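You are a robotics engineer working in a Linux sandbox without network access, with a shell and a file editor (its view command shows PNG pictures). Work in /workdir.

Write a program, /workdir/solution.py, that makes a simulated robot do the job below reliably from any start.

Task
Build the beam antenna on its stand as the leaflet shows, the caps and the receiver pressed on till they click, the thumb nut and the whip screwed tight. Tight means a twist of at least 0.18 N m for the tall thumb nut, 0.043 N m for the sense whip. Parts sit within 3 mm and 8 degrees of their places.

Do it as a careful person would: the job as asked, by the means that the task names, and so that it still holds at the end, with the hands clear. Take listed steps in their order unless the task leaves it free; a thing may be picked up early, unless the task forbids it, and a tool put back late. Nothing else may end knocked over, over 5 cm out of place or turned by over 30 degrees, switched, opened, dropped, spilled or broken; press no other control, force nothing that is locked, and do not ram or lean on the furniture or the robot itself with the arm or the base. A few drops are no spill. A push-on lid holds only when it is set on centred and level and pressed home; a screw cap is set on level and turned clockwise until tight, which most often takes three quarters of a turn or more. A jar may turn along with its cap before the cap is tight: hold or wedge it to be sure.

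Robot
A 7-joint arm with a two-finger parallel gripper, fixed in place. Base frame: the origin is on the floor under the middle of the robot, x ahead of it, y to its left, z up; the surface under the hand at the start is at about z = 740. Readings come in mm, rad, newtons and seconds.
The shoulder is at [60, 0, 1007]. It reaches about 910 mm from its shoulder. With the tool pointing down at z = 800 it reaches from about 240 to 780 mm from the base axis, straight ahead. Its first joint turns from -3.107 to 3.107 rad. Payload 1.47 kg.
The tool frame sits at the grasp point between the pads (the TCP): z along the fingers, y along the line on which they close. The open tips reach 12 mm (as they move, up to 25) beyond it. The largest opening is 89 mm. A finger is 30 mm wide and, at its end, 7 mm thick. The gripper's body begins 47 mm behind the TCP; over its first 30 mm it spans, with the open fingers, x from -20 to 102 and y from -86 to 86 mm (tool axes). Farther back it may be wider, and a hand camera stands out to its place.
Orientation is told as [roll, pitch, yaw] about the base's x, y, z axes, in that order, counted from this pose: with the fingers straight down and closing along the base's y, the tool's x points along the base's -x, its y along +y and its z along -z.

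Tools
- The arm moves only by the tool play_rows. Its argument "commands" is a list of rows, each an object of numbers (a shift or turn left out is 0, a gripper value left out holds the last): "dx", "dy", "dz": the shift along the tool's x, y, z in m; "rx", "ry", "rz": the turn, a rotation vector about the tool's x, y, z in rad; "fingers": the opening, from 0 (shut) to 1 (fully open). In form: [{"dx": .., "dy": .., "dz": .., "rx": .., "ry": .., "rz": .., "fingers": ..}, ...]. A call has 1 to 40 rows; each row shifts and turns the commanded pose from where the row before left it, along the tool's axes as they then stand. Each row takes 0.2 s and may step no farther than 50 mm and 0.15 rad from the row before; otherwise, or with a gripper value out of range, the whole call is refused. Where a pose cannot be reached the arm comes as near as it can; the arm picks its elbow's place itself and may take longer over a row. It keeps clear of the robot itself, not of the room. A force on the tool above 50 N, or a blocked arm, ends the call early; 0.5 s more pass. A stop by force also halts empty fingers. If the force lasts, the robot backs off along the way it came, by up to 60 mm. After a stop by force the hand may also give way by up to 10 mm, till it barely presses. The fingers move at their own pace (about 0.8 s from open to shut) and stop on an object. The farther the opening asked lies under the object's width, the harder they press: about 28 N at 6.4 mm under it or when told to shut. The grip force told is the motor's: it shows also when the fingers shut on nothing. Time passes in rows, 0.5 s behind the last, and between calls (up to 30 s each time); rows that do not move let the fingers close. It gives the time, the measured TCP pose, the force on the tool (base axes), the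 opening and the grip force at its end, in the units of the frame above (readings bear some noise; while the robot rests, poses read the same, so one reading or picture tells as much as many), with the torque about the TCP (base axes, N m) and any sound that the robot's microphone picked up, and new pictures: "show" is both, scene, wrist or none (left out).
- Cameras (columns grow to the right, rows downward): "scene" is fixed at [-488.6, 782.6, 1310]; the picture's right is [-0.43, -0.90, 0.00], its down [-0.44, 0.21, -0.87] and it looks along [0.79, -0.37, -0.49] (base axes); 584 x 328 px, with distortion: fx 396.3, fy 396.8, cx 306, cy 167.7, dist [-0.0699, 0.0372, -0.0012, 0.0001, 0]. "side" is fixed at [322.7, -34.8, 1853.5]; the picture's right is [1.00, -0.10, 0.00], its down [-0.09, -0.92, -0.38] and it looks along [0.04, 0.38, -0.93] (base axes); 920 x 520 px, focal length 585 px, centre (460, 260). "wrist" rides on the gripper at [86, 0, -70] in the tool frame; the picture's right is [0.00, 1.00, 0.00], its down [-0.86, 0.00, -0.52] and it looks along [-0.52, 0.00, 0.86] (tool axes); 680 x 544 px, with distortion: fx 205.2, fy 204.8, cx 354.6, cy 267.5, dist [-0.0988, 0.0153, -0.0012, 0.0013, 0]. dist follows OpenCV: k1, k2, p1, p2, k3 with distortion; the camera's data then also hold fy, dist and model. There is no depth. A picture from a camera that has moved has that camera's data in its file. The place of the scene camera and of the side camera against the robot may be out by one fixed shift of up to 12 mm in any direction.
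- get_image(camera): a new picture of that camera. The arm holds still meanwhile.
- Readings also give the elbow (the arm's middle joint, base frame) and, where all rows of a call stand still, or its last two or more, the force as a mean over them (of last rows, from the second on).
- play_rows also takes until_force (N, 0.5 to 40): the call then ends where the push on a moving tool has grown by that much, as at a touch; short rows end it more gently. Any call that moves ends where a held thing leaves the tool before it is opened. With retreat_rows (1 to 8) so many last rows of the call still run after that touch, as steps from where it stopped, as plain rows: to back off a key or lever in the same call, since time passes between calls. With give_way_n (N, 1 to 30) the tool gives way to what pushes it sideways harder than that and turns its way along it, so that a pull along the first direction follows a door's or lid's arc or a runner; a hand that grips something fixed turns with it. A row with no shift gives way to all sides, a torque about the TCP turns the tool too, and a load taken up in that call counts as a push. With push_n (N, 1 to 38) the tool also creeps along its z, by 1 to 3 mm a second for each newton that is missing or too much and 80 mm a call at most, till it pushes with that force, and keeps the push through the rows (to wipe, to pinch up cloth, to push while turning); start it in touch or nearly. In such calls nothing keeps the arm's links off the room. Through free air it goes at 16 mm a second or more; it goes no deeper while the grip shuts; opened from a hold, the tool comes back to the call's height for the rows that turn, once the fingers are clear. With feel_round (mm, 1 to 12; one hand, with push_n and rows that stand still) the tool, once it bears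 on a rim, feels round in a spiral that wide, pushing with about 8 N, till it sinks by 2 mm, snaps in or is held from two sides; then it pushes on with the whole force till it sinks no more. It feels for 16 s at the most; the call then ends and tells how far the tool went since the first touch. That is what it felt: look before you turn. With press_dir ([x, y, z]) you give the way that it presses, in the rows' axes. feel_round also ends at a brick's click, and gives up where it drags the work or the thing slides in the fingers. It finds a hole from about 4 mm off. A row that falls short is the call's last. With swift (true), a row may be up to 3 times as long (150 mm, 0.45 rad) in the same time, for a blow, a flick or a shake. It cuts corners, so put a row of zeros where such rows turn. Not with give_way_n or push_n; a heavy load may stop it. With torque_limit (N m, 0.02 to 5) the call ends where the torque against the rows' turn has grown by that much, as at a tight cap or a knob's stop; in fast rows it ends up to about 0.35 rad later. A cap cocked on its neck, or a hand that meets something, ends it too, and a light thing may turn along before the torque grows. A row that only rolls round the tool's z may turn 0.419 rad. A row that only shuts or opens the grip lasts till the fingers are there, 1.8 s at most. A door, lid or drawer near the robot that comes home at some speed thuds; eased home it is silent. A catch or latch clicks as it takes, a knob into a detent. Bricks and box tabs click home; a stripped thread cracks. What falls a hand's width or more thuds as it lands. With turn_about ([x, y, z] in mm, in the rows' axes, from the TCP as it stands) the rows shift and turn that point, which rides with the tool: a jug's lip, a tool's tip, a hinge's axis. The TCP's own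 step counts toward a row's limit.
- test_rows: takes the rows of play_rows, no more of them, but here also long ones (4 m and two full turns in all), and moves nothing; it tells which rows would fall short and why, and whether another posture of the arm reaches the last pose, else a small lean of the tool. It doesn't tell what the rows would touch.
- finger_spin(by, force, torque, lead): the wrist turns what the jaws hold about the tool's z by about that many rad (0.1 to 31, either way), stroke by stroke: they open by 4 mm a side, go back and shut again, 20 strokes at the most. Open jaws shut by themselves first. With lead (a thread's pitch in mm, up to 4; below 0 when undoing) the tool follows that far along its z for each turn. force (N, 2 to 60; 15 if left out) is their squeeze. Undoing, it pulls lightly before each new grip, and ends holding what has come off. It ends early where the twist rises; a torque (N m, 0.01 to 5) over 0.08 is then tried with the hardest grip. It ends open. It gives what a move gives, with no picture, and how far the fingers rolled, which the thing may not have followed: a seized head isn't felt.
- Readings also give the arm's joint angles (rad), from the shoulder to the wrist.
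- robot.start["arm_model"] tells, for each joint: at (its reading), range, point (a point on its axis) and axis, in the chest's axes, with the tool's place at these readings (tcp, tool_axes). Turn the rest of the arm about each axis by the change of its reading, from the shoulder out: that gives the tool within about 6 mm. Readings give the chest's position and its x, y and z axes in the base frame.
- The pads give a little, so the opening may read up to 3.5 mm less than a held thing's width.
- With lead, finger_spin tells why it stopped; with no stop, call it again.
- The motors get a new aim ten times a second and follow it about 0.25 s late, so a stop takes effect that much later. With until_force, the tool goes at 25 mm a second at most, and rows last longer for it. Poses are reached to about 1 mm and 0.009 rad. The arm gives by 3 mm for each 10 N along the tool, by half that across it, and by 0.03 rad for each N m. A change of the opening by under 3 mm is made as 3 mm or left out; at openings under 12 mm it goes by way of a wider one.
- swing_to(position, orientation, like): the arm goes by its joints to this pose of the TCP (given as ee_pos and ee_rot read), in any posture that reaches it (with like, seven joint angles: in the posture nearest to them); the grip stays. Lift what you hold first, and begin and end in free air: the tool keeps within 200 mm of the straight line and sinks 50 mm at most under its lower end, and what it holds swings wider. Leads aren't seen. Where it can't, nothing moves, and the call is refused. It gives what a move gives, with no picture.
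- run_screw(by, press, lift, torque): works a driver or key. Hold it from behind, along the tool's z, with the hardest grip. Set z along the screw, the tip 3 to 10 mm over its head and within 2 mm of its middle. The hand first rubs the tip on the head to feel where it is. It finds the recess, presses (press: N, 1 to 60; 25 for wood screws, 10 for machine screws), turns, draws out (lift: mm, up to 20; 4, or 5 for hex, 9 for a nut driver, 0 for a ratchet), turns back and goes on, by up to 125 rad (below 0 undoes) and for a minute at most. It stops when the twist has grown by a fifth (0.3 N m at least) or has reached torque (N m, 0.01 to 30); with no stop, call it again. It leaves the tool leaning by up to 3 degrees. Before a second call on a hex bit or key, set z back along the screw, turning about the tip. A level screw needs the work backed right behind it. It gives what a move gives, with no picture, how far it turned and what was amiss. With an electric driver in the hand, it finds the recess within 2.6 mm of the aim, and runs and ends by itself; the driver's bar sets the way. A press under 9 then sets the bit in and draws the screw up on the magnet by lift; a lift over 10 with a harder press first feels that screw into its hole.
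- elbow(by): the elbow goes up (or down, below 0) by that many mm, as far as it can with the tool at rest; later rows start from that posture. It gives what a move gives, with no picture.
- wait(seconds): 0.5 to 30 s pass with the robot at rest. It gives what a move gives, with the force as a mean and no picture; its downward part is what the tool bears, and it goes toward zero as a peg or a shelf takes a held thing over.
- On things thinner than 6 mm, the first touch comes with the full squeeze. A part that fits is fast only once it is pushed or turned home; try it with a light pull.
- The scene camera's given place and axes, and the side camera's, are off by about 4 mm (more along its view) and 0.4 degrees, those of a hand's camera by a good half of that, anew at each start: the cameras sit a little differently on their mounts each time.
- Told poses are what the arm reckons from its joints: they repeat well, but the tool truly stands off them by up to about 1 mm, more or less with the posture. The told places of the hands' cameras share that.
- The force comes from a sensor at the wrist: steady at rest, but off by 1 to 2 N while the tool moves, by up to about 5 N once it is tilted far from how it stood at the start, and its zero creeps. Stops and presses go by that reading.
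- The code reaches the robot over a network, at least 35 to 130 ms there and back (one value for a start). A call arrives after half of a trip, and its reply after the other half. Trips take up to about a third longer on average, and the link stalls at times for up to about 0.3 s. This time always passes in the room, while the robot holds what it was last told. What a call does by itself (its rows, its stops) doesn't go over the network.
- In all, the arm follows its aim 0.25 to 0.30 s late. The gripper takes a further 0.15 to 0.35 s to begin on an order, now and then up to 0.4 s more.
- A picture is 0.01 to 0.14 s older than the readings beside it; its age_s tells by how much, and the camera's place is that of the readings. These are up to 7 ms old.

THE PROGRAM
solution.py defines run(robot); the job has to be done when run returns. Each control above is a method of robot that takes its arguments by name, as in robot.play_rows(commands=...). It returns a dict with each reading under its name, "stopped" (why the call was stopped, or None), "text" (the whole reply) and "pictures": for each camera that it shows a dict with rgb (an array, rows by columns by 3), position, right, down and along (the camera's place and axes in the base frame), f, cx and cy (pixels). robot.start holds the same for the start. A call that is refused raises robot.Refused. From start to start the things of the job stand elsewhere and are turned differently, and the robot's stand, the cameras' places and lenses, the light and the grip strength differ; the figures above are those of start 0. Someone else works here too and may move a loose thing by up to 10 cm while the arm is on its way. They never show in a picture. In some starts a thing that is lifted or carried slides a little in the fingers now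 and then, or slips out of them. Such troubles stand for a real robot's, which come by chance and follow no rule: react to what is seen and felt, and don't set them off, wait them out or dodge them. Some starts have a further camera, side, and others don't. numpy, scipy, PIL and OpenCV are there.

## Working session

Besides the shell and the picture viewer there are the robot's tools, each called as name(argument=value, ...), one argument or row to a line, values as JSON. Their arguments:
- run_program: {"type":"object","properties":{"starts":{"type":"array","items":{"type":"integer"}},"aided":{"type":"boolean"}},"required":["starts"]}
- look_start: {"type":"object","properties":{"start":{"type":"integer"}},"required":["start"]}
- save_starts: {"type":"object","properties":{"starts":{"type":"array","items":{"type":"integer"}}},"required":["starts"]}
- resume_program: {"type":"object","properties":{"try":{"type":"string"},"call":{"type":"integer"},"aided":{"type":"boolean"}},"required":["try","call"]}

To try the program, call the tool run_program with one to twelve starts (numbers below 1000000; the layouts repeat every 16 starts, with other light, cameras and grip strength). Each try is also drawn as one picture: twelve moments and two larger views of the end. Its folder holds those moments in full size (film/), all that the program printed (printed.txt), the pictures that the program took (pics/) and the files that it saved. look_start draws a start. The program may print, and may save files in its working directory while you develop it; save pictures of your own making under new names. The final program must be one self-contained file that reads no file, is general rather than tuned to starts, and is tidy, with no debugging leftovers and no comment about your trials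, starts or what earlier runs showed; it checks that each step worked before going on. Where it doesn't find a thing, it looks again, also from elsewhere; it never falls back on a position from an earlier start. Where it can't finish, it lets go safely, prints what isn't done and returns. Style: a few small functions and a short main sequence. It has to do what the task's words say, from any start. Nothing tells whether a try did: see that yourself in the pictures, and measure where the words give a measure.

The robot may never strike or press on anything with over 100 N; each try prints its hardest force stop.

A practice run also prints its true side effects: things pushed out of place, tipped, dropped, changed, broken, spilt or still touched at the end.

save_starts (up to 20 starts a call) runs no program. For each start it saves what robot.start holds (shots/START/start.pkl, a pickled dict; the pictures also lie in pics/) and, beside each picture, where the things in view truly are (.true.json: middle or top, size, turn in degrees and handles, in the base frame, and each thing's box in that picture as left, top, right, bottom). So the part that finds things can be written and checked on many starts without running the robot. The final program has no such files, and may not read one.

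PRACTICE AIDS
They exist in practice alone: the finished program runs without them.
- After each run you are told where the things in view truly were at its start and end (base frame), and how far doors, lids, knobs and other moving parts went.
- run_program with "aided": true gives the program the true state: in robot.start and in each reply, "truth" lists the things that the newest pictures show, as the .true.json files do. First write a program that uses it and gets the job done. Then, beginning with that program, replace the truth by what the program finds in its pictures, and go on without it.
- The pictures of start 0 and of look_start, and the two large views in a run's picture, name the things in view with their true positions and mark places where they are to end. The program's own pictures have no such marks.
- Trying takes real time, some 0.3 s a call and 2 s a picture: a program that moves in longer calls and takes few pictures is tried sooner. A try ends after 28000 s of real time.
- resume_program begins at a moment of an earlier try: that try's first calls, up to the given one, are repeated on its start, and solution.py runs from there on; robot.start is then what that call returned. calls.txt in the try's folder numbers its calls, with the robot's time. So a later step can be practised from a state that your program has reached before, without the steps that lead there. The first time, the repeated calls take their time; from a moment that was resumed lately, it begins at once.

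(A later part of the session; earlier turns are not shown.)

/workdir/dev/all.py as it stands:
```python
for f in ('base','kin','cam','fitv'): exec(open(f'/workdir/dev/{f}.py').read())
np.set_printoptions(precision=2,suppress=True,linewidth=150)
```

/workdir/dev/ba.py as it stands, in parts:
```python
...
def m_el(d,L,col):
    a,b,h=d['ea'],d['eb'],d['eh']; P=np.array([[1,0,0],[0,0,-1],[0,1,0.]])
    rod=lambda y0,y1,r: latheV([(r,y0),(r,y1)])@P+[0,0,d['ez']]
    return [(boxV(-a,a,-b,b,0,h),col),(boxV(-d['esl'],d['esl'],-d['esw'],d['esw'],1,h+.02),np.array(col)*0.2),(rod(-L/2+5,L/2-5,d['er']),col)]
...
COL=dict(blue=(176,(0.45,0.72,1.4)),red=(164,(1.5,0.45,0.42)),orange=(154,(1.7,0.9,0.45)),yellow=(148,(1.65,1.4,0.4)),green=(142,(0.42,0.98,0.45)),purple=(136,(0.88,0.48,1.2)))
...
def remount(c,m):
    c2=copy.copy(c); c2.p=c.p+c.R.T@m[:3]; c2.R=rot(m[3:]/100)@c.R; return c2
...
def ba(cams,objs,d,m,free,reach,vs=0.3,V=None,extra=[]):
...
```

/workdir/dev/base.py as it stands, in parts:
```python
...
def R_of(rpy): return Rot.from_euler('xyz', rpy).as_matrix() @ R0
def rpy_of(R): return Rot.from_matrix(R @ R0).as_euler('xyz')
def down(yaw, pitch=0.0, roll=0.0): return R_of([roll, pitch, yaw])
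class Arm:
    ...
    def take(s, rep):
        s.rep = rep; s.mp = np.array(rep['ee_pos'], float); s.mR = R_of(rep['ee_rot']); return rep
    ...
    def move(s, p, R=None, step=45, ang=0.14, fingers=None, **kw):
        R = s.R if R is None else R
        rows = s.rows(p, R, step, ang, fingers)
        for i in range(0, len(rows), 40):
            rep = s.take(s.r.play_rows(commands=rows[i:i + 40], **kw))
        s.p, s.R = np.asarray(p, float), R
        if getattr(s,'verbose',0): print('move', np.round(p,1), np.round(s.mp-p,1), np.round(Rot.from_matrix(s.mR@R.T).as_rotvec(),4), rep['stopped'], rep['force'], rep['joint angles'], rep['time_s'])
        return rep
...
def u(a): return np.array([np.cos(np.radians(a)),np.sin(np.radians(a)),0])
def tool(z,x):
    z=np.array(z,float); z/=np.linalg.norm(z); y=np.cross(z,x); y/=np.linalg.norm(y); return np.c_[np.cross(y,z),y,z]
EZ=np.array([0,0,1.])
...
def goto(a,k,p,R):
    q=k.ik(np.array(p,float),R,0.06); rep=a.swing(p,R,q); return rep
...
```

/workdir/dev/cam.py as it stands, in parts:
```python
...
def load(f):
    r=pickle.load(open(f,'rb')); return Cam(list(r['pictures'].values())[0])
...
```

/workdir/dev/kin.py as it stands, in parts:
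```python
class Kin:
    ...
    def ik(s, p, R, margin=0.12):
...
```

resume_program(
  try="runs/005_start1",
  call=20,
)

```text
start 1: the program ran to its end; ended at 38 s after 18 calls; force stops 0; side effects: none; picture: runs/006_start1/film.png
truly, at the start (base frame, mm): antenna boom middle [343.0, 107.0, 759.0], turned -91.0 degrees; blue antenna element middle [508.0, -281.0, 747.0], turned -180.0 degrees; red antenna element middle [277.0, -250.0, 747.0], turned 170.0 degrees; orange antenna element middle [388.0, -24.0, 747.0], turned -1.0 degrees; yellow antenna element middle [593.0, -312.0, 747.0], turned -140.0 degrees; green antenna element middle [549.0, -103.0, 747.0], turned -63.0 degrees; purple antenna element middle [390.0, -250.0, 747.0], turned -18.0 degrees; tall thumb nut middle [423.0, 131.0, 751.0], turned -83.0 degrees; push cap middle [516.0, 228.0, 747.0], turned 87.0 degrees; push cap middle [285.0, 91.0, 747.0], turned -78.0 degrees; push cap middle [390.0, 280.0, 747.0], turned -149.0 degrees; push cap middle [525.0, 296.0, 747.0], turned 83.0 degrees; push cap middle [448.0, 282.0, 747.0], turned -142.0 degrees; push cap middle [726.0, 323.0, 747.0], turned -9.0 degrees; signal receiver middle [483.0, 519.0, 756.0], turned 52.0 degrees; sense whip middle [303.0, 363.0, 747.0], turned 159.0 degrees
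truly, at the end (base frame, mm): antenna boom middle [344.0, 108.0, 759.0], turned -91.0 degrees; blue antenna element middle [508.0, -281.0, 747.0], turned -180.0 degrees; red antenna element middle [277.0, -250.0, 747.0], turned 170.0 degrees; orange antenna element middle [388.0, -24.0, 747.0], turned -1.0 degrees; yellow antenna element middle [593.0, -312.0, 747.0], turned -140.0 degrees; green antenna element middle [549.0, -103.0, 747.0], turned -63.0 degrees; purple antenna element middle [390.0, -250.0, 747.0], turned -18.0 degrees; tall thumb nut middle [421.0, 130.0, 751.0], turned -133.0 degrees; push cap middle [516.0, 228.0, 747.0], turned 87.0 degrees; push cap middle [285.0, 91.0, 747.0], turned -78.0 degrees; push cap middle [390.0, 280.0, 747.0], turned -149.0 degrees; push cap middle [525.0, 296.0, 747.0], turned 83.0 degrees; push cap middle [448.0, 282.0, 747.0], turned -142.0 degrees; push cap middle [726.0, 323.0, 747.0], turned -9.0 degrees; signal receiver middle [483.0, 519.0, 756.0], turned 52.0 degrees; sense whip middle [303.0, 363.0, 747.0], turned 159.0 degrees
dict_keys(['stopped', 'text', 'time_s', 'ee_pos', 'ee_rot', 'force', 'mean force', 'torque', 'opening', 'finger_force', 'joint angles', 'elbow', "joints allow a turn about the tool's z of", 'chest position', 'chest axes', 'pictures', 'arm_model'])
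lift 21.4 [344.1, 137.3, 769.5] [0.002, -0.002, 1.553] F [-0.1, -0.2, -1.1] T [0.06, -0.01, -0.01] o 16.1 27.9 None []
lift 22.2 [343.8, 137.2, 772.5] [0.002, 0.0, 1.553] F [0.0, -0.1, -1.0] T [0.05, -0.01, -0.01] o 16.1 28.1 None []
lift 23.1 [344.1, 137.4, 777.7] [0.002, -0.002, 1.553] F [0.1, 0.0, -0.9] T [0.03, 0.0, -0.01] o 16.1 27.9 None []
lift 24.0 [343.8, 137.4, 787.9] [0.002, -0.002, 1.553] F [0.0, -0.1, -1.1] T [0.05, 0.0, -0.01] o 16.1 27.8 None []
lift 25.2 [343.5, 137.3, 808.2] [0.0, 0.0, 1.553] F [0.0, -0.3, 0.3] T [0.05, 0.0, -0.02] o 0.0 22.7 stopped in row 2: the held thing left the tool; the commanded pose is now the measured one ['stopped in row 2: the held thing left the tool; the commanded pose is now the measured one']
lift 26.2 [343.9, 137.4, 828.3] [0.002, 0.0, 1.553] F [0.1, -0.3, -0.2] T [0.05, 0.01, -0.01] o 0.0 21.9 None []
lift 27.5 [343.5, 137.3, 858.5] [0.002, 0.0, 1.553] F [0.1, -0.3, -0.1] T [0.05, 0.01, -0.01] o 0.0 21.9 None []
over 30.3 [523.2, 85.4, 860.8] [0.0, -0.003, 1.571] F [0.1, 0.0, 0.0] T [0.0, 0.01, -0.01] o 0.0 22.0 None []
down 32.2 [523.1, 86.0, 847.1] [-0.002, -0.003, 1.571] F [0.1, 0.0, 0.2] T [0.0, 0.02, 0.0] o 0.0 22.1 None []
down 33.1 [523.1, 86.1, 844.8] [-0.002, -0.003, 1.571] F [0.2, 0.0, 0.0] T [0.0, 0.03, 0.0] o 0.0 21.6 None []
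down 34.0 [523.2, 86.2, 844.1] [-0.002, -0.003, 1.571] F [-0.1, 0.1, 0.1] T [-0.01, -0.02, 0.0] o 0.0 22.0 None []
down 34.8 [523.2, 85.8, 841.8] [0.0, -0.001, 1.571] F [0.0, -0.4, 0.1] T [0.06, -0.01, 0.0] o 0.0 22.4 None []
down 35.7 [523.3, 85.9, 840.7] [-0.002, -0.003, 1.571] F [0.1, -0.2, 0.4] T [0.03, 0.01, 0.0] o 0.0 22.4 None []
down 36.6 [523.1, 85.8, 839.6] [-0.002, -0.003, 1.571] F [-0.1, -0.3, 0.1] T [0.05, -0.01, -0.01] o 0.0 22.2 None []
down 37.5 [523.4, 85.9, 837.3] [0.0, -0.001, 1.571] F [0.1, 0.2, 0.0] T [-0.02, 0.02, 0.0] o 0.0 22.3 None []
```

```bash
cd /workdir
cat > /tmp/t.py <<'E'
exec(open('dev/all.py').read())
import re,glob
np.set_printoptions(precision=4,suppress=True)
lines=[l for l in open('runs/004_start1/printed.txt') if l.startswith('move')][1::2]
names='st0 st100 st-100 sttop stlow rec150 rec-90 rectop nut0 nut100 nut-80 whip0 whip70 whip159 whip-21 jig90 sock socktop post post2 el cap'.split()
d,m,V,TT=pickle.load(open('dev/ba2.pkl','rb'))
a=np.arctan2(0.5172,0.8559); Rc=np.array([[0,1,0],[-np.cos(a),0,-np.sin(a)],[-np.sin(a),0,np.cos(a)]])
E=[]
for n,l in zip(names,lines):
    A=[np.array(x.split(),float) for x in re.findall(r'\[([^\],]*)\]',l)[:3]]
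    c=load(f'runs/004_start1/{n}.pkl'); Rt=c.R.T@Rc
    E.append(Rt.T@(c.p-(A[0]+A[1])))
E=np.array(E); print(E.mean(0),E.std(0)); print(E[:6])
for s in range(16):
    st=pickle.load(open(f'shots/{s}/start.pkl','rb')); c=Cam(st['pictures']['wrist']); R=R_of(st['ee_rot']); m=st['arm_model']
    Ra=np.array(st['chest axes']).T@np.array(m['tool_axes']).T
    print(s,(c.R.T@Rc).T@(c.p-st['ee_pos']),Rot.from_matrix(c.R@R@Rc.T).as_rotvec(),Rot.from_matrix(c.R@Ra@Rc.T).as_rotvec())
E
python3 /tmp/t.py
```

```text
[ 84.9994   0.0912 -70.7437] [0.3092 0.4515 0.4178]
[[ 85.0596   0.5028 -70.4064]
 [ 84.847   -0.7643 -70.3   ]
 [ 85.5215   0.2811 -70.8808]
 [ 84.6597  -0.7356 -70.9648]
 [ 84.8437  -0.1281 -70.1523]
 [ 85.081   -0.324  -70.3859]]
0 [ 85.7276   0.6103 -70.9665] [-0.0004  0.0002  0.0007] [-0.0002 -0.      0.0005]
1 [ 85.4559  -0.5267 -70.8129] [-0.0022  0.0004 -0.0016] [-0.0019 -0.0002 -0.0009]
2 [ 86.209   -0.5471 -71.4877] [-0.0001  0.001   0.0008] [ 0.0004  0.001  -0.0003]
3 [ 85.6992   0.3888 -71.281 ] [-0.0004 -0.001   0.0014] [-0.0004  0.0001  0.0009]
4 [ 86.0146   0.372  -71.2058] [ 0.0012 -0.     -0.0004] [0.0014 0.0005 0.0005]
5 [ 85.4905   0.0841 -70.9117] [ 0.0001  0.0007 -0.0011] [ 0.0004  0.0006 -0.0008]
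6 [ 85.8484   0.5569 -71.0613] [ 0.0007 -0.0014  0.0003] [ 0.0006 -0.0013  0.0002]
7 [ 85.8223  -0.4828 -70.9739] [-0.0003 -0.001   0.0003] [-0.0007 -0.0006 -0.0004]
8 [ 85.5318   0.6002 -71.1618] [-0.0004 -0.0011  0.0015] [-0.0006 -0.0008  0.0007]
9 [ 85.1177  -0.1953 -70.799 ] [0.0012 0.0016 0.0001] [0.0009 0.0015 0.0007]
10 [ 85.4001   0.0948 -70.9998] [ 0.      0.001  -0.0011] [ 0.0001  0.0003 -0.0007]
11 [ 85.4916   0.8012 -71.3301] [ 0.0015 -0.0003 -0.0008] [ 0.0019 -0.0003 -0.0002]
12 [ 85.6148   0.1977 -70.7622] [-0.0016  0.0014 -0.0014] [-0.0012  0.001  -0.0019]
13 [ 85.1327  -0.1433 -71.2803] [ 0.0009  0.0013 -0.0001] [0.0009 0.0009 0.0001]
14 [ 85.349    0.1189 -70.9616] [ 0.0007  0.0007 -0.0001] [0.001  0.0002 0.0002]
15 [ 85.3807   0.2873 -71.1237] [ 0.0003 -0.0001  0.0014] [-0.0003  0.0003  0.0007]
```

```bash
cd /workdir; cat > dev/e4.py <<'E'
def run(robot):
    a = Arm(robot); k = Kin(robot.start); log=[]
    R=tool(-EZ,u(0)); g=np.array([343-50,90.,800])
    goto(a,k,g+[0,0,50],R); a.move(g,R)
    for d in ([0,0,0],[0.3,0,0],[0.3,0,0],[0.3,0,0],[0.3,0,0],[0.3,0,0],[-0.3,0,0],[-0.3,0,0],[-0.3,0,0],[-0.3,0,0],[0,0.3,0],[0,0.3,0],[0,0.3,0],[0,-0.3,0],[0,-0.3,0],[0,-0.3,0],[0,0,-1],[0,0,-1],[0,0,1],[0,0,1],[10,0,0],[-10,0,0],[-10,0,0],[10,0,0],[0,10,0],[0,-10,0],[0,-10,0],[0,10,0],[0,0,20],[0,0,-20]):
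        rep=a.move(a.p+d,R,show='wrist'); rep['cmd']=(a.p.copy(),R); log.append(rep)
    pickle.dump(log,open('log.pkl','wb'))
E
cat dev/base.py dev/kin.py dev/e4.py > solution.py
```

```text
(no output)
```

run_program(
  starts=[1],
)

```text
start 1: the program ran to its end; ended at 31 s after 32 calls; force stops 0; side effects: none; picture: runs/007_start1/film.png
truly, at the start (base frame, mm): antenna boom middle [343.0, 107.0, 759.0], turned -91.0 degrees; blue antenna element middle [508.0, -281.0, 747.0], turned -180.0 degrees; red antenna element middle [277.0, -250.0, 747.0], turned 170.0 degrees; orange antenna element middle [388.0, -24.0, 747.0], turned -1.0 degrees; yellow antenna element middle [593.0, -312.0, 747.0], turned -140.0 degrees; green antenna element middle [549.0, -103.0, 747.0], turned -63.0 degrees; purple antenna element middle [390.0, -250.0, 747.0], turned -18.0 degrees; tall thumb nut middle [423.0, 131.0, 751.0], turned -83.0 degrees; push cap middle [516.0, 228.0, 747.0], turned 87.0 degrees; push cap middle [285.0, 91.0, 747.0], turned -78.0 degrees; push cap middle [390.0, 280.0, 747.0], turned -149.0 degrees; push cap middle [525.0, 296.0, 747.0], turned 83.0 degrees; push cap middle [448.0, 282.0, 747.0], turned -142.0 degrees; push cap middle [726.0, 323.0, 747.0], turned -9.0 degrees; signal receiver middle [483.0, 519.0, 756.0], turned 52.0 degrees; sense whip middle [303.0, 363.0, 747.0], turned 159.0 degrees
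truly, at the end (base frame, mm): antenna boom middle [343.0, 107.0, 759.0], turned -91.0 degrees; blue antenna element middle [508.0, -281.0, 747.0], turned -180.0 degrees; red antenna element middle [277.0, -250.0, 747.0], turned 170.0 degrees; orange antenna element middle [388.0, -24.0, 747.0], turned -1.0 degrees; yellow antenna element middle [593.0, -312.0, 747.0], turned -140.0 degrees; green antenna element middle [549.0, -103.0, 747.0], turned -63.0 degrees; purple antenna element middle [390.0, -250.0, 747.0], turned -18.0 degrees; tall thumb nut middle [423.0, 131.0, 751.0], turned -83.0 degrees; push cap middle [516.0, 228.0, 747.0], turned 87.0 degrees; push cap middle [285.0, 91.0, 747.0], turned -78.0 degrees; push cap middle [390.0, 280.0, 747.0], turned -149.0 degrees; push cap middle [525.0, 296.0, 747.0], turned 83.0 degrees; push cap middle [448.0, 282.0, 747.0], turned -142.0 degrees; push cap middle [726.0, 323.0, 747.0], turned -9.0 degrees; signal receiver middle [483.0, 519.0, 756.0], turned 52.0 degrees; sense whip middle [303.0, 363.0, 747.0], turned 159.0 degrees
swing [293.  90. 850.] [-0.5  0.5 -0.3] [-0.005  -0.002   0.0016] None [0.0, -0.2, -0.3] [0.375, -0.623, -0.002, 2.951, -0.009, 0.815, 0.379] 3.3
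```

```bash
cd /workdir; cat > /tmp/t.py <<'E'
exec(open('dev/ba.py').read())
import glob
log=pickle.load(open(sorted(glob.glob('runs/*/log.pkl'))[-1],'rb'))
d,m,V,TT=pickle.load(open('dev/ba2.pkl','rb'))
FIX=[1e-3]*6
objs={'boom':[m_boom,TT['boom'],FIX],'stand':[m_stand,TT['stand'],FIX],'orange':[lambda d:m_el(d,*COL['orange']),TT['orange'],FIX],'c':[m_cap,TT['cap1'],FIX]}
a=np.arctan2(0.5172,0.8559); Rc=np.array([[0,1,0],[-np.cos(a),0,-np.sin(a)],[-np.sin(a),0,np.cos(a)]]); pc=np.array([85.3,0,-70.9])
cams=[Cam(r['pictures']['wrist']) for r in log]; V=None
import io,contextlib
with contextlib.redirect_stdout(io.StringIO()):
  for r in (3,2,2,2,1.5,1.5): 
    m2=m.copy(); V=ba(cams,objs,d,m2,[],r,vs=3,V=V); V+=m2-m
X=[]
for r,c,v in zip(log,cams,V):
    c2=remount(c,v); f=lambda c:c.p+c.R.T@Rc@(np.array([0,0,25])-pc)
    p,R=r['cmd']; o=p+R@[0,0,25]
    X.append(np.r_[p-log[0]['cmd'][0],f(c2)-o,f(c)-o,np.array(r['ee_pos'])+R_of(r['ee_rot'])@[0,0,25]-o])
X=np.array(X); X[:,3:]-=X[:,3:].mean(0); print('cmd | seen-cmd | toldcam-cmd | toldtool-cmd'); print(X)
print('seen-cmd',X[:,3:6].std(0),'seen-cam',(X[:,3:6]-X[:,6:9]).std(0),'seen-tool',(X[:,3:6]-X[:,9:]).std(0),'seen-avg',(X[:,3:6]-X[:,6:9]/3-X[:,9:]/3).std(0))
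E
python3 /tmp/t.py
```

```text
cmd | seen-cmd | toldcam-cmd | toldtool-cmd
[[  0.     0.     0.    -0.18  -0.25   0.    -0.27  -0.25   0.01  -0.22  -0.38  -0.12]
 [  0.3    0.     0.    -0.43  -0.24   0.01  -0.47  -0.25   0.01  -0.52  -0.38  -0.12]
 [  0.6    0.     0.     0.27   0.07  -0.01   0.42   0.11   0.02   0.28  -0.18  -0.12]
 [  0.9    0.     0.    -0.08   0.06  -0.01   0.02   0.12   0.02  -0.02  -0.18  -0.12]
 [  1.2    0.     0.    -0.37   0.05  -0.01  -0.28   0.12   0.02  -0.32  -0.18  -0.12]
 [  1.5    0.     0.     0.32   0.35   0.06   0.4    0.41   0.13   0.38   0.32   0.08]
 [  1.2    0.     0.    -0.45   0.03  -0.06  -0.4   -0.16  -0.06  -0.62   0.12   0.08]
 [  0.9    0.     0.    -0.04   0.05  -0.04  -0.    -0.06   0.04  -0.22   0.12   0.08]
 [  0.6    0.     0.     0.24   0.06  -0.03   0.3   -0.07  -0.06   0.08   0.12   0.08]
 [  0.3    0.     0.     0.53   0.07  -0.04   0.6   -0.07  -0.06   0.38   0.12   0.08]
 [  0.3    0.3    0.     0.54  -0.24  -0.05   0.6   -0.37   0.04   0.38  -0.18   0.08]
 [  0.3    0.6    0.     0.23   0.39  -0.03   0.01   0.4   -0.08   0.28   0.52  -0.02]
 [  0.3    0.9    0.     0.24   0.09  -0.04  -0.     0.02  -0.16   0.28   0.22  -0.02]
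 [  0.3    0.6    0.     0.25   0.36  -0.    -0.     0.32  -0.16   0.28   0.52  -0.02]
 [  0.3    0.3    0.     0.25   0.69   0.    -0.     0.62  -0.16   0.28   0.82  -0.02]
 [  0.3    0.     0.     0.52  -0.    -0.05   0.61   0.23  -0.18   0.38   0.12   0.08]
 [  0.3    0.    -1.    -0.47  -0.26  -0.04  -0.59  -0.07   0.03  -0.52  -0.38  -0.02]
 [  0.3    0.    -2.     0.2   -0.1   -0.31   0.33  -0.01  -0.31   0.18  -0.11  -0.12]
 [  0.3    0.    -1.     0.63   0.07   0.09   0.38   0.04   0.06   0.63   0.04  -0.02]
 [  0.3    0.     0.    -0.37  -0.23   0.15  -0.47  -0.27   0.11  -0.37  -0.16   0.28]
 [ 10.3    0.     0.    -0.49  -0.51  -0.27  -0.21  -0.56  -0.07  -0.32  -0.46  -0.32]
 [  0.3    0.     0.     0.68  -0.09   0.06   0.59  -0.32   0.15   0.43  -0.16  -0.12]
 [ -9.7    0.     0.     0.03  -0.77  -0.31   0.16  -0.53  -0.12   0.13  -0.81  -0.12]
 [  0.3    0.     0.    -0.14  -0.29  -0.05   0.1   -0.22   0.13   0.18  -0.26   0.08]
 [  0.3   10.     0.    -0.45   0.24  -0.03  -0.37   0.18   0.11  -0.17   0.29   0.08]
 [  0.3    0.     0.    -0.11   0.6    0.08  -0.13   0.44   0.16   0.18   0.52  -0.12]
 [  0.3  -10.     0.    -0.05   0.23   0.02  -0.03   0.12  -0.14   0.08   0.02   0.18]
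 [  0.3    0.     0.    -0.5    0.01  -0.11  -0.38   0.15   0.02  -0.47   0.29  -0.32]
 [  0.3    0.    20.    -0.83   0.08   0.45  -0.76   0.16   0.41  -0.87   0.02   0.48]
 [  0.3    0.     0.     0.01  -0.53   0.56  -0.12  -0.2    0.14  -0.22  -0.38   0.28]]
seen-cmd [0.39 0.31 0.17] seen-cam [0.15 0.13 0.13] seen-tool [0.14 0.13 0.13] seen-avg [0.17 0.13 0.11]
```

```bash
cd /workdir; cat > /tmp/t.py <<'E'
exec(open('dev/all.py').read())
import re,glob
np.set_printoptions(precision=4,suppress=True)
lines=[l for l in open('runs/004_start1/printed.txt') if l.startswith('move')][1::2]
names='st0 st100 st-100 sttop stlow rec150 rec-90 rectop nut0 nut100 nut-80 whip0 whip70 whip159 whip-21 jig90 sock socktop post post2 el cap'.split()
a=np.arctan2(0.5172,0.8559); Rc=np.array([[0,1,0],[-np.cos(a),0,-np.sin(a)],[-np.sin(a),0,np.cos(a)]])
A_=[];b=[];Q=[]
for n,l in zip(names,lines):
    A=[np.array(x.split(),float) for x in re.findall(r'\[([^\],]*)\]',l)[:3]]
    c=load(f'runs/004_start1/{n}.pkl'); Rt=c.R.T@Rc
    A_.append(np.c_[Rt,np.eye(3)]); b.append(c.p-(A[0]+A[1])); Q.append(np.r_[Rot.from_matrix(Rt).as_rotvec()])
A_=np.vstack(A_); b=np.concatenate(b); x=np.linalg.lstsq(A_,b,rcond=None)[0]; print(x,(A_@x-b).reshape(-1,3).std(0))
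log=pickle.load(open('runs/007_start1/log.pkl','rb'))
print(np.array([np.r_[r['joint angles']] for r in log[:12]]))
for s in range(0,16,3):
    st=pickle.load(open(f'shots/{s}/start.pkl','rb')); c=Cam(st['pictures']['wrist']); R=R_of(st['ee_rot']); m=st['arm_model']
    t=np.array(st['chest axes']).T@np.array(m['tcp'])+st['chest position']
    print(s,t-st['ee_pos'],(c.R.T@Rc).T@(c.p-t))
E
python3 /tmp/t.py
```

```text
[ 84.7751   0.0068 -71.2452  -0.1974  -0.444   -0.5643] [0.2795 0.2213 0.3184]
[[ 0.37  -0.429  0.     3.009 -0.007  0.564  0.377]
 [ 0.37  -0.429  0.     3.009 -0.007  0.564  0.377]
 [ 0.37  -0.426  0.     3.005 -0.007  0.562  0.377]
 [ 0.37  -0.426  0.     3.005 -0.007  0.562  0.377]
 [ 0.37  -0.426  0.     3.005 -0.007  0.562  0.377]
 [ 0.37  -0.421  0.     3.002 -0.007  0.56   0.377]
 [ 0.37  -0.426  0.     3.005 -0.007  0.562  0.377]
 [ 0.37  -0.426  0.     3.005 -0.007  0.562  0.377]
 [ 0.37  -0.426  0.     3.005 -0.007  0.562  0.377]
 [ 0.37  -0.426  0.     3.005 -0.007  0.562  0.377]
 [ 0.37  -0.426  0.     3.005 -0.007  0.562  0.377]
 [ 0.372 -0.424  0.002  3.005 -0.005  0.562  0.38 ]]
0 [ 0.0512  0.2872 -0.2   ] [ 85.779    0.323  -71.1664]
3 [-0.3081 -0.1078  0.    ] [ 85.3912   0.4967 -71.2814]
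6 [ 0.0246 -0.1708  0.    ] [ 85.8729   0.7277 -71.0612]
9 [ 0.212   0.0918 -0.2   ] [ 85.3296  -0.2872 -70.9991]
12 [ 0.1591 -0.0807 -0.1   ] [ 85.7742   0.278  -70.862 ]
15 [-0.1106 -0.0622  0.1   ] [ 85.2702   0.3496 -71.0237]
```

```bash
cd /workdir; cat > /tmp/t.py <<'E'
exec(open('dev/ba.py').read())
import re,io,contextlib
d,m0,V,TT=pickle.load(open('dev/ba2.pkl','rb'))
lines=[l for l in open('runs/004_start1/printed.txt') if l.startswith('move')][1::2]
names='st0 st100 st-100 sttop stlow rec150 rec-90 rectop nut0 nut100 nut-80 whip0 whip70 whip159 whip-21 jig90 sock socktop post post2 el cap'.split()
a=np.arctan2(0.5172,0.8559); Rc=np.array([[0,1,0],[-np.cos(a),0,-np.sin(a)],[-np.sin(a),0,np.cos(a)]])
for mode in (0,1):
    PL=[2,2,1e-3,1e-3,1e-3,2]; FR=[2,2,2,3,3,3]
    objs={'boom':[m_boom,TT['boom'],PL],'stand':[m_stand,TT['stand'],PL],'nut':[m_nut,TT['nut'],FR],'whip':[m_whip,TT['whip'],FR]}
    for n in COL: objs[n]=[lambda d,n=n:m_el(d,*COL[n]),TT[n],PL]
    cams=[];use=[]
    for n,l in zip(names,lines):
        if n.startswith(('rec','jig','cap')): continue
        A=[np.array(x.split(),float) for x in re.findall(r'\[([^\],]*)\]',l)[:3]]
        c=load(f'runs/004_start1/{n}.pkl')
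        if mode: c.p=A[0]+A[1]+c.R.T@Rc@[85,0,-70.8]
        cams.append(c); use.append(n)
    m=m0.copy(); V=None
    with contextlib.redirect_stdout(io.StringIO()):
        for r in (3,3,2,2,2,2): V=ba(cams,objs,d,m,[],r,vs=0.6,V=V)
    # displacement of a point 80 mm ahead of the camera
    E=np.array([remount(c,m+v).p+remount(c,m+v).R.T@[0,-30,70]-remount(c,m).p-remount(c,m).R.T@[0,-30,70] for c,v in zip(cams,V)])
    print(mode,m,V.std(0),E.std(0))
    print(E.T)
E
python3 /tmp/t.py
```

```text
0 [ 0.86 -4.45  2.4   0.49 -0.2  -0.27] [0.12 0.2  0.24 0.13 0.11 0.12] [0.15 0.19 0.25]
[[ 0.07  0.13 -0.06  0.06 -0.02  0.27 -0.11 -0.07  0.04 -0.03  0.3   0.1  -0.14 -0.13 -0.3  -0.11 -0.1 ]
 [ 0.04  0.3  -0.34 -0.25  0.34  0.13 -0.07 -0.06  0.23 -0.02 -0.19 -0.01  0.   -0.09 -0.02  0.05 -0.32]
 [ 0.1   0.26  0.27 -0.27  0.36  0.29  0.22 -0.54 -0.11  0.03  0.01  0.06 -0.39  0.02 -0.23 -0.11 -0.16]]
1 [ 0.95 -4.56  2.3   0.51 -0.13 -0.27] [0.23 0.15 0.18 0.13 0.13 0.14] [0.16 0.18 0.19]
[[-0.14 -0.43 -0.21  0.03 -0.04  0.02  0.   -0.13  0.24  0.19  0.14  0.07 -0.03 -0.08 -0.05 -0.01  0.17]
 [-0.03 -0.01 -0.22 -0.14  0.04 -0.43 -0.12  0.15  0.25  0.22 -0.04 -0.07 -0.03 -0.2   0.24  0.13 -0.09]
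 [-0.16  0.07  0.04 -0.27  0.1  -0.11 -0.11  0.02  0.07 -0.16 -0.05  0.42 -0.38  0.07  0.17 -0.09  0.23]]
```

```bash
cd /workdir
cat > dev/e5.py <<'E'
def run(robot):
    a = Arm(robot); k = Kin(robot.start); log=[robot.start]
    azs=[-60,-25,10,45,80]
    if robot.start['ee_pos'][1]>100: azs=azs[::-1]
    for az in azs:
        R=down(np.radians(az)+np.pi,0.2); p=np.array([60,0,1010.])+490*u(az)
        rep=a.take(robot.swing_to(position=list(map(float,p)),orientation=list(map(float,rpy_of(R))),like=list(map(float,k.ik(p,R)))))
        rep['pictures']=robot.get_image(camera='wrist')['pictures']; log.append(rep)
    pickle.dump(log,open('survey.pkl','wb'))
    print(rep['time_s'])
E
cat dev/base.py dev/kin.py dev/e5.py > solution.py
```

```text
(no output)
```

run_program(
  starts=[0,1,2,3,4,5,6,7],
)

```text
start 0: the program ran to its end; ended at 13 s after 10 calls; force stops 0; side effects: none; picture: runs/008_start0/film.png
truly, at the start (base frame, mm): antenna boom middle [298.0, 303.0, 759.0], turned 140.0 degrees; blue antenna element middle [842.0, 338.0, 747.0], turned 47.0 degrees; red antenna element middle [537.0, 80.0, 747.0], turned 77.0 degrees; orange antenna element middle [598.0, 211.0, 747.0], turned 46.0 degrees; yellow antenna element middle [619.0, 133.0, 747.0], turned 45.0 degrees; green antenna element middle [740.0, 178.0, 747.0], turned -106.0 degrees; purple antenna element middle [628.0, 342.0, 747.0], turned -71.0 degrees; tall thumb nut middle [269.0, 614.0, 751.0], turned -128.0 degrees; push cap middle [100.0, 777.0, 747.0], turned 60.0 degrees; push cap middle [100.0, 712.0, 747.0], turned 67.0 degrees; push cap middle [6.0, 534.0, 747.0], turned -44.0 degrees; push cap middle [347.0, 686.0, 747.0], turned 165.0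 degrees; push cap middle [185.0, 605.0, 747.0], turned 64.0 degrees; push cap middle [242.0, 499.0, 747.0], turned 162.0 degrees; signal receiver middle [273.0, 432.0, 756.0], turned -162.0 degrees; sense whip middle [332.0, 611.0, 747.0], turned -153.0 degrees
truly, at the end (base frame, mm): antenna boom middle [298.0, 303.0, 759.0], turned 140.0 degrees; blue antenna element middle [842.0, 338.0, 747.0], turned 47.0 degrees; red antenna element middle [537.0, 80.0, 747.0], turned 77.0 degrees; orange antenna element middle [598.0, 211.0, 747.0], turned 46.0 degrees; yellow antenna element middle [619.0, 133.0, 747.0], turned 45.0 degrees; green antenna element middle [740.0, 178.0, 747.0], turned -106.0 degrees; purple antenna element middle [628.0, 342.0, 747.0], turned -71.0 degrees; tall thumb nut middle [269.0, 614.0, 751.0], turned -128.0 degrees; push cap middle [100.0, 777.0, 747.0], turned 60.0 degrees; push cap middle [100.0, 712.0, 747.0], turned 67.0 degrees; push cap middle [6.0, 534.0, 747.0], turned -44.0 degrees; push cap middle [347.0, 686.0, 747.0], turned 165.0 degrees; push cap middle [185.0, 605.0, 747.0], turned 64.0 degrees; push cap middle [242.0, 499.0, 747.0], turned 162.0 degrees; signal receiver middle [273.0, 432.0, 756.0], turned -162.0 degrees; sense whip middle [332.0, 611.0, 747.0], turned -153.0 degrees
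12.4

start 1: the program ran to its end; ended at 13 s after 10 calls; force stops 0; side effects: none; picture: runs/008_start1/film.png
truly, at the start (base frame, mm): antenna boom middle [343.0, 107.0, 759.0], turned -91.0 degrees; blue antenna element middle [508.0, -281.0, 747.0], turned -180.0 degrees; red antenna element middle [277.0, -250.0, 747.0], turned 170.0 degrees; orange antenna element middle [388.0, -24.0, 747.0], turned -1.0 degrees; yellow antenna element middle [593.0, -312.0, 747.0], turned -140.0 degrees; green antenna element middle [549.0, -103.0, 747.0], turned -63.0 degrees; purple antenna element middle [390.0, -250.0, 747.0], turned -18.0 degrees; tall thumb nut middle [423.0, 131.0, 751.0], turned -83.0 degrees; push cap middle [516.0, 228.0, 747.0], turned 87.0 degrees; push cap middle [285.0, 91.0, 747.0], turned -78.0 degrees; push cap middle [390.0, 280.0, 747.0], turned -149.0 degrees; push cap middle [525.0, 296.0, 747.0], turned 83.0 degrees; push cap middle [448.0, 282.0, 747.0], turned -142.0 degrees; push cap middle [726.0, 323.0, 747.0], turned -9.0 degrees; signal receiver middle [483.0, 519.0, 756.0], turned 52.0 degrees; sense whip middle [303.0, 363.0, 747.0], turned 159.0 degrees
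truly, at the end (base frame, mm): antenna boom middle [343.0, 107.0, 759.0], turned -91.0 degrees; blue antenna element middle [508.0, -281.0, 747.0], turned -180.0 degrees; red antenna element middle [277.0, -250.0, 747.0], turned 170.0 degrees; orange antenna element middle [388.0, -24.0, 747.0], turned -1.0 degrees; yellow antenna element middle [593.0, -312.0, 747.0], turned -140.0 degrees; green antenna element middle [549.0, -103.0, 747.0], turned -63.0 degrees; purple antenna element middle [390.0, -250.0, 747.0], turned -18.0 degrees; tall thumb nut middle [423.0, 131.0, 751.0], turned -83.0 degrees; push cap middle [516.0, 228.0, 747.0], turned 87.0 degrees; push cap middle [285.0, 91.0, 747.0], turned -78.0 degrees; push cap middle [390.0, 280.0, 747.0], turned -149.0 degrees; push cap middle [525.0, 296.0, 747.0], turned 83.0 degrees; push cap middle [448.0, 282.0, 747.0], turned -142.0 degrees; push cap middle [726.0, 323.0, 747.0], turned -9.0 degrees; signal receiver middle [483.0, 519.0, 756.0], turned 52.0 degrees; sense whip middle [303.0, 363.0, 747.0], turned 159.0 degrees
12.6

start 2: the program ran to its end; ended at 12 s after 10 calls; force stops 0; side effects: none; picture: runs/008_start2/film.png
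truly, at the start (base frame, mm): antenna boom middle [308.0, -55.0, 759.0], turned -94.0 degrees; blue antenna element middle [469.0, -472.0, 747.0], turned -9.0 degrees; red antenna element middle [389.0, -517.0, 747.0], turned -13.0 degrees; orange antenna element middle [569.0, -203.0, 747.0], turned -109.0 degrees; yellow antenna element middle [417.0, -163.0, 747.0], turned -6.0 degrees; green antenna element middle [629.0, -373.0, 747.0], turned 5.0 degrees; purple antenna element middle [371.0, -335.0, 747.0], turned 93.0 degrees; tall thumb nut middle [632.0, 80.0, 751.0], turned 82.0 degrees; push cap middle [477.0, 313.0, 747.0], turned 34.0 degrees; push cap middle [472.0, 155.0, 747.0], turned -61.0 degrees; push cap middle [372.0, 217.0, 747.0], turned -128.0 degrees; push cap middle [676.0, 152.0, 747.0], turned -52.0 degrees; push cap middle [507.0, 41.0, 747.0], turned 180.0 degrees; push cap middle [360.0, 61.0, 747.0], turned -151.0 degrees; signal receiver middle [396.0, 336.0, 756.0], turned -98.0 degrees; sense whip middle [712.0, 228.0, 747.0], turned -31.0 degrees
truly, at the end (base frame, mm): antenna boom middle [308.0, -55.0, 759.0], turned -94.0 degrees; blue antenna element middle [469.0, -472.0, 747.0], turned -9.0 degrees; red antenna element middle [389.0, -517.0, 747.0], turned -13.0 degrees; orange antenna element middle [569.0, -203.0, 747.0], turned -109.0 degrees; yellow antenna element middle [417.0, -163.0, 747.0], turned -6.0 degrees; green antenna element middle [629.0, -373.0, 747.0], turned 5.0 degrees; purple antenna element middle [371.0, -335.0, 747.0], turned 93.0 degrees; tall thumb nut middle [632.0, 80.0, 751.0], turned 82.0 degrees; push cap middle [477.0, 313.0, 747.0], turned 34.0 degrees; push cap middle [472.0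, 155.0, 747.0], turned -61.0 degrees; push cap middle [372.0, 217.0, 747.0], turned -128.0 degrees; push cap middle [676.0, 152.0, 747.0], turned -52.0 degrees; push cap middle [507.0, 41.0, 747.0], turned 180.0 degrees; push cap middle [360.0, 61.0, 747.0], turned -151.0 degrees; signal receiver middle [396.0, 336.0, 756.0], turned -98.0 degrees; sense whip middle [712.0, 228.0, 747.0], turned -31.0 degrees
11.9

start 3: the program ran to its end; ended at 13 s after 10 calls; force stops 0; side effects: none; picture: runs/008_start3/film.png
truly, at the start (base frame, mm): antenna boom middle [316.0, 240.0, 759.0], turned -44.0 degrees; blue antenna element middle [691.0, 176.0, 747.0], turned -14.0 degrees; red antenna element middle [524.0, -32.0, 747.0], turned -134.0 degrees; orange antenna element middle [526.0, 222.0, 747.0], turned 3.0 degrees; yellow antenna element middle [383.0, 87.0, 747.0], turned 66.0 degrees; green antenna element middle [465.0, 157.0, 747.0], turned 39.0 degrees; purple antenna element middle [672.0, -18.0, 747.0], turned 82.0 degrees; tall thumb nut middle [139.0, 344.0, 751.0], turned -167.0 degrees; push cap middle [356.0, 557.0, 747.0], turned 32.0 degrees; push cap middle [148.0, 736.0, 747.0], turned -10.0 degrees; push cap middle [-3.0, 465.0, 747.0], turned 73.0 degrees; push cap middle [307.0, 595.0, 747.0], turned 117.0 degrees; push cap middle [296.0, 537.0, 747.0], turned -129.0 degrees; push cap middle [380.0, 463.0, 747.0], turned -96.0 degrees; signal receiver middle [91.0, 601.0, 756.0], turned 94.0 degrees; sense whip middle [148.0, 526.0, 747.0], turned 25.0 degrees
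truly, at the end (base frame, mm): antenna boom middle [316.0, 240.0, 759.0], turned -44.0 degrees; blue antenna element middle [691.0, 176.0, 747.0], turned -14.0 degrees; red antenna element middle [524.0, -32.0, 747.0], turned -134.0 degrees; orange antenna element middle [526.0, 222.0, 747.0], turned 3.0 degrees; yellow antenna element middle [383.0, 87.0, 747.0], turned 66.0 degrees; green antenna element middle [465.0, 157.0, 747.0], turned 39.0 degrees; purple antenna element middle [672.0, -18.0, 747.0], turned 82.0 degrees; tall thumb nut middle [139.0, 344.0, 751.0], turned -167.0 degrees; push cap middle [356.0, 557.0, 747.0], turned 32.0 degrees; push cap middle [148.0, 736.0, 747.0], turned -10.0 degrees; push cap middle [-3.0, 465.0, 747.0], turned 73.0 degrees; push cap middle [307.0, 595.0, 747.0], turned 117.0 degrees; push cap middle [296.0, 537.0, 747.0], turned -129.0 degrees; push cap middle [380.0, 463.0, 747.0], turned -96.0 degrees; signal receiver middle [91.0, 601.0, 756.0], turned 94.0 degrees; sense whip middle [148.0, 526.0, 747.0], turned 25.0 degrees
12.5

start 4: the program ran to its end; ended at 12 s after 10 calls; force stops 0; side effects: none; picture: runs/008_start4/film.png
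truly, at the start (base frame, mm): antenna boom middle [393.0, 53.0, 759.0], turned 95.0 degrees; blue antenna element middle [533.0, -124.0, 747.0], turned 142.0 degrees; red antenna element middle [301.0, -432.0, 747.0], turned 26.0 degrees; orange antenna element middle [699.0, -268.0, 747.0], turned -80.0 degrees; yellow antenna element middle [435.0, -320.0, 747.0], turned -15.0 degrees; green antenna element middle [526.0, -340.0, 747.0], turned 16.0 degrees; purple antenna element middle [321.0, -121.0, 747.0], turned -7.0 degrees; tall thumb nut middle [325.0, 157.0, 751.0], turned -63.0 degrees; push cap middle [294.0, 495.0, 747.0], turned -42.0 degrees; push cap middle [317.0, -8.0, 747.0], turned -73.0 degrees; push cap middle [522.0, 184.0, 747.0], turned -22.0 degrees; push cap middle [441.0, 311.0, 747.0], turned -2.0 degrees; push cap middle [569.0, 188.0, 747.0], turned 37.0 degrees; push cap middle [294.0, 315.0, 747.0], turned 172.0 degrees; signal receiver middle [510.0, 275.0, 756.0], turned -123.0 degrees; sense whip middle [508.0, 529.0, 747.0], turned 40.0 degrees
truly, at the end (base frame, mm): antenna boom middle [393.0, 53.0, 759.0], turned 95.0 degrees; blue antenna element middle [533.0, -124.0, 747.0], turned 142.0 degrees; red antenna element middle [301.0, -432.0, 747.0], turned 26.0 degrees; orange antenna element middle [699.0, -268.0, 747.0], turned -80.0 degrees; yellow antenna element middle [435.0, -320.0, 747.0], turned -15.0 degrees; green antenna element middle [526.0, -340.0, 747.0], turned 16.0 degrees; purple antenna element middle [321.0, -121.0, 747.0], turned -7.0 degrees; tall thumb nut middle [325.0, 157.0, 751.0], turned -63.0 degrees; push cap middle [294.0, 495.0, 747.0], turned -42.0 degrees; push cap middle [317.0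, -8.0, 747.0], turned -73.0 degrees; push cap middle [522.0, 184.0, 747.0], turned -22.0 degrees; push cap middle [441.0, 311.0, 747.0], turned -2.0 degrees; push cap middle [569.0, 188.0, 747.0], turned 37.0 degrees; push cap middle [294.0, 315.0, 747.0], turned 172.0 degrees; signal receiver middle [510.0, 275.0, 756.0], turned -123.0 degrees; sense whip middle [508.0, 529.0, 747.0], turned 40.0 degrees
12.3

start 5: the program ran to its end; ended at 12 s after 10 calls; force stops 0; side effects: none; picture: runs/008_start5/film.png
truly, at the start (base frame, mm): antenna boom middle [347.0, -30.0, 759.0], turned 80.0 degrees; blue antenna element middle [544.0, -191.0, 747.0], turned -92.0 degrees; red antenna element middle [309.0, -390.0, 747.0], turned 24.0 degrees; orange antenna element middle [804.0, -197.0, 747.0], turned 132.0 degrees; yellow antenna element middle [417.0, -391.0, 747.0], turned 167.0 degrees; green antenna element middle [627.0, -350.0, 747.0], turned -176.0 degrees; purple antenna element middle [521.0, -106.0, 747.0], turned 53.0 degrees; tall thumb nut middle [369.0, 472.0, 751.0], turned -85.0 degrees; push cap middle [345.0, 553.0, 747.0], turned -115.0 degrees; push cap middle [402.0, 356.0, 747.0], turned 130.0 degrees; push cap middle [557.0, 209.0, 747.0], turned 24.0 degrees; push cap middle [556.0, 287.0, 747.0], turned 101.0 degrees; push cap middle [620.0, 374.0, 747.0], turned -169.0 degrees; push cap middle [643.0, 466.0, 747.0], turned 177.0 degrees; signal receiver middle [429.0, 297.0, 758.0], turned -39.0 degrees; sense whip middle [550.0, 479.0, 747.0], turned -167.0 degrees
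truly, at the end (base frame, mm): antenna boom middle [347.0, -30.0, 759.0], turned 80.0 degrees; blue antenna element middle [544.0, -191.0, 747.0], turned -92.0 degrees; red antenna element middle [309.0, -390.0, 747.0], turned 24.0 degrees; orange antenna element middle [804.0, -197.0, 747.0], turned 132.0 degrees; yellow antenna element middle [417.0, -391.0, 747.0], turned 167.0 degrees; green antenna element middle [627.0, -350.0, 747.0], turned -176.0 degrees; purple antenna element middle [521.0, -106.0, 747.0], turned 53.0 degrees; tall thumb nut middle [369.0, 472.0, 751.0], turned -85.0 degrees; push cap middle [345.0, 553.0, 747.0], turned -115.0 degrees; push cap middle [402.0, 356.0, 747.0], turned 130.0 degrees; push cap middle [557.0, 209.0, 747.0], turned 24.0 degrees; push cap middle [556.0, 287.0, 747.0], turned 101.0 degrees; push cap middle [620.0, 374.0, 747.0], turned -169.0 degrees; push cap middle [643.0, 466.0, 747.0], turned 177.0 degrees; signal receiver middle [429.0, 297.0, 758.0], turned -39.0 degrees; sense whip middle [550.0, 479.0, 747.0], turned -167.0 degrees
11.6

start 6: the program ran to its end; ended at 12 s after 10 calls; force stops 0; side effects: none; picture: runs/008_start6/film.png
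truly, at the start (base frame, mm): antenna boom middle [306.0, 233.0, 759.0], turned 130.0 degrees; blue antenna element middle [808.0, 297.0, 747.0], turned 52.0 degrees; red antenna element middle [611.0, 156.0, 747.0], turned -139.0 degrees; orange antenna element middle [406.0, 250.0, 747.0], turned 40.0 degrees; yellow antenna element middle [569.0, 107.0, 747.0], turned 43.0 degrees; green antenna element middle [533.0, 353.0, 747.0], turned -175.0 degrees; purple antenna element middle [676.0, 244.0, 747.0], turned -159.0 degrees; tall thumb nut middle [269.0, 703.0, 751.0], turned 65.0 degrees; push cap middle [3.0, 619.0, 747.0], turned -158.0 degrees; push cap middle [175.0, 775.0, 747.0], turned 70.0 degrees; push cap middle [476.0, 500.0, 747.0], turned -65.0 degrees; push cap middle [258.0, 390.0, 747.0], turned -150.0 degrees; push cap middle [95.0, 393.0, 747.0], turned -10.0 degrees; push cap middle [265.0, 509.0, 747.0], turned 51.0 degrees; signal receiver middle [162.0, 646.0, 760.0], turned -44.0 degrees; sense whip middle [66.0, 666.0, 747.0], turned -64.0 degrees
truly, at the end (base frame, mm): antenna boom middle [306.0, 233.0, 759.0], turned 130.0 degrees; blue antenna element middle [808.0, 297.0, 747.0], turned 52.0 degrees; red antenna element middle [611.0, 156.0, 747.0], turned -139.0 degrees; orange antenna element middle [406.0, 250.0, 747.0], turned 40.0 degrees; yellow antenna element middle [569.0, 107.0, 747.0], turned 43.0 degrees; green antenna element middle [533.0, 353.0, 747.0], turned -175.0 degrees; purple antenna element middle [676.0, 244.0, 747.0], turned -159.0 degrees; tall thumb nut middle [269.0, 703.0, 751.0], turned 65.0 degrees; push cap middle [3.0, 619.0, 747.0], turned -158.0 degrees; push cap middle [175.0, 775.0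, 747.0], turned 70.0 degrees; push cap middle [476.0, 500.0, 747.0], turned -65.0 degrees; push cap middle [258.0, 390.0, 747.0], turned -150.0 degrees; push cap middle [95.0, 393.0, 747.0], turned -10.0 degrees; push cap middle [265.0, 509.0, 747.0], turned 51.0 degrees; signal receiver middle [162.0, 646.0, 760.0], turned -44.0 degrees; sense whip middle [66.0, 666.0, 747.0], turned -64.0 degrees
12.4

start 7: the program ran to its end; ended at 12 s after 10 calls; force stops 0; side effects: none; picture: runs/008_start7/film.png
truly, at the start (base frame, mm): antenna boom middle [338.0, 228.0, 759.0], turned -47.0 degrees; blue antenna element middle [535.0, 270.0, 747.0], turned -24.0 degrees; red antenna element middle [496.0, 132.0, 747.0], turned 42.0 degrees; orange antenna element middle [726.0, 195.0, 747.0], turned 45.0 degrees; yellow antenna element middle [798.0, 286.0, 747.0], turned 70.0 degrees; green antenna element middle [698.0, 68.0, 747.0], turned -170.0 degrees; purple antenna element middle [561.0, -24.0, 747.0], turned 91.0 degrees; tall thumb nut middle [255.0, 243.0, 751.0], turned 33.0 degrees; push cap middle [89.0, 423.0, 747.0], turned 45.0 degrees; push cap middle [260.0, 403.0, 747.0], turned -123.0 degrees; push cap middle [259.0, 482.0, 747.0], turned -132.0 degrees; push cap middle [-94.0, 607.0, 747.0], turned -43.0 degrees; push cap middle [44.0, 519.0, 747.0], turned -144.0 degrees; push cap middle [362.0, 539.0, 747.0], turned -61.0 degrees; signal receiver middle [66.0, 666.0, 760.0], turned 1.0 degrees; sense whip middle [-1.0, 591.0, 747.0], turned -176.0 degrees
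truly, at the end (base frame, mm): antenna boom middle [338.0, 228.0, 759.0], turned -47.0 degrees; blue antenna element middle [535.0, 270.0, 747.0], turned -24.0 degrees; red antenna element middle [496.0, 132.0, 747.0], turned 42.0 degrees; orange antenna element middle [726.0, 195.0, 747.0], turned 45.0 degrees; yellow antenna element middle [798.0, 286.0, 747.0], turned 70.0 degrees; green antenna element middle [698.0, 68.0, 747.0], turned -170.0 degrees; purple antenna element middle [561.0, -24.0, 747.0], turned 91.0 degrees; tall thumb nut middle [255.0, 243.0, 751.0], turned 33.0 degrees; push cap middle [89.0, 423.0, 747.0], turned 45.0 degrees; push cap middle [260.0, 403.0, 747.0], turned -123.0 degrees; push cap middle [259.0, 482.0, 747.0], turned -132.0 degrees; push cap middle [-94.0, 607.0, 747.0], turned -43.0 degrees; push cap middle [44.0, 519.0, 747.0], turned -144.0 degrees; push cap middle [362.0, 539.0, 747.0], turned -61.0 degrees; signal receiver middle [66.0, 666.0, 760.0], turned 1.0 degrees; sense whip middle [-1.0, 591.0, 747.0], turned -176.0 degrees
12.2
```

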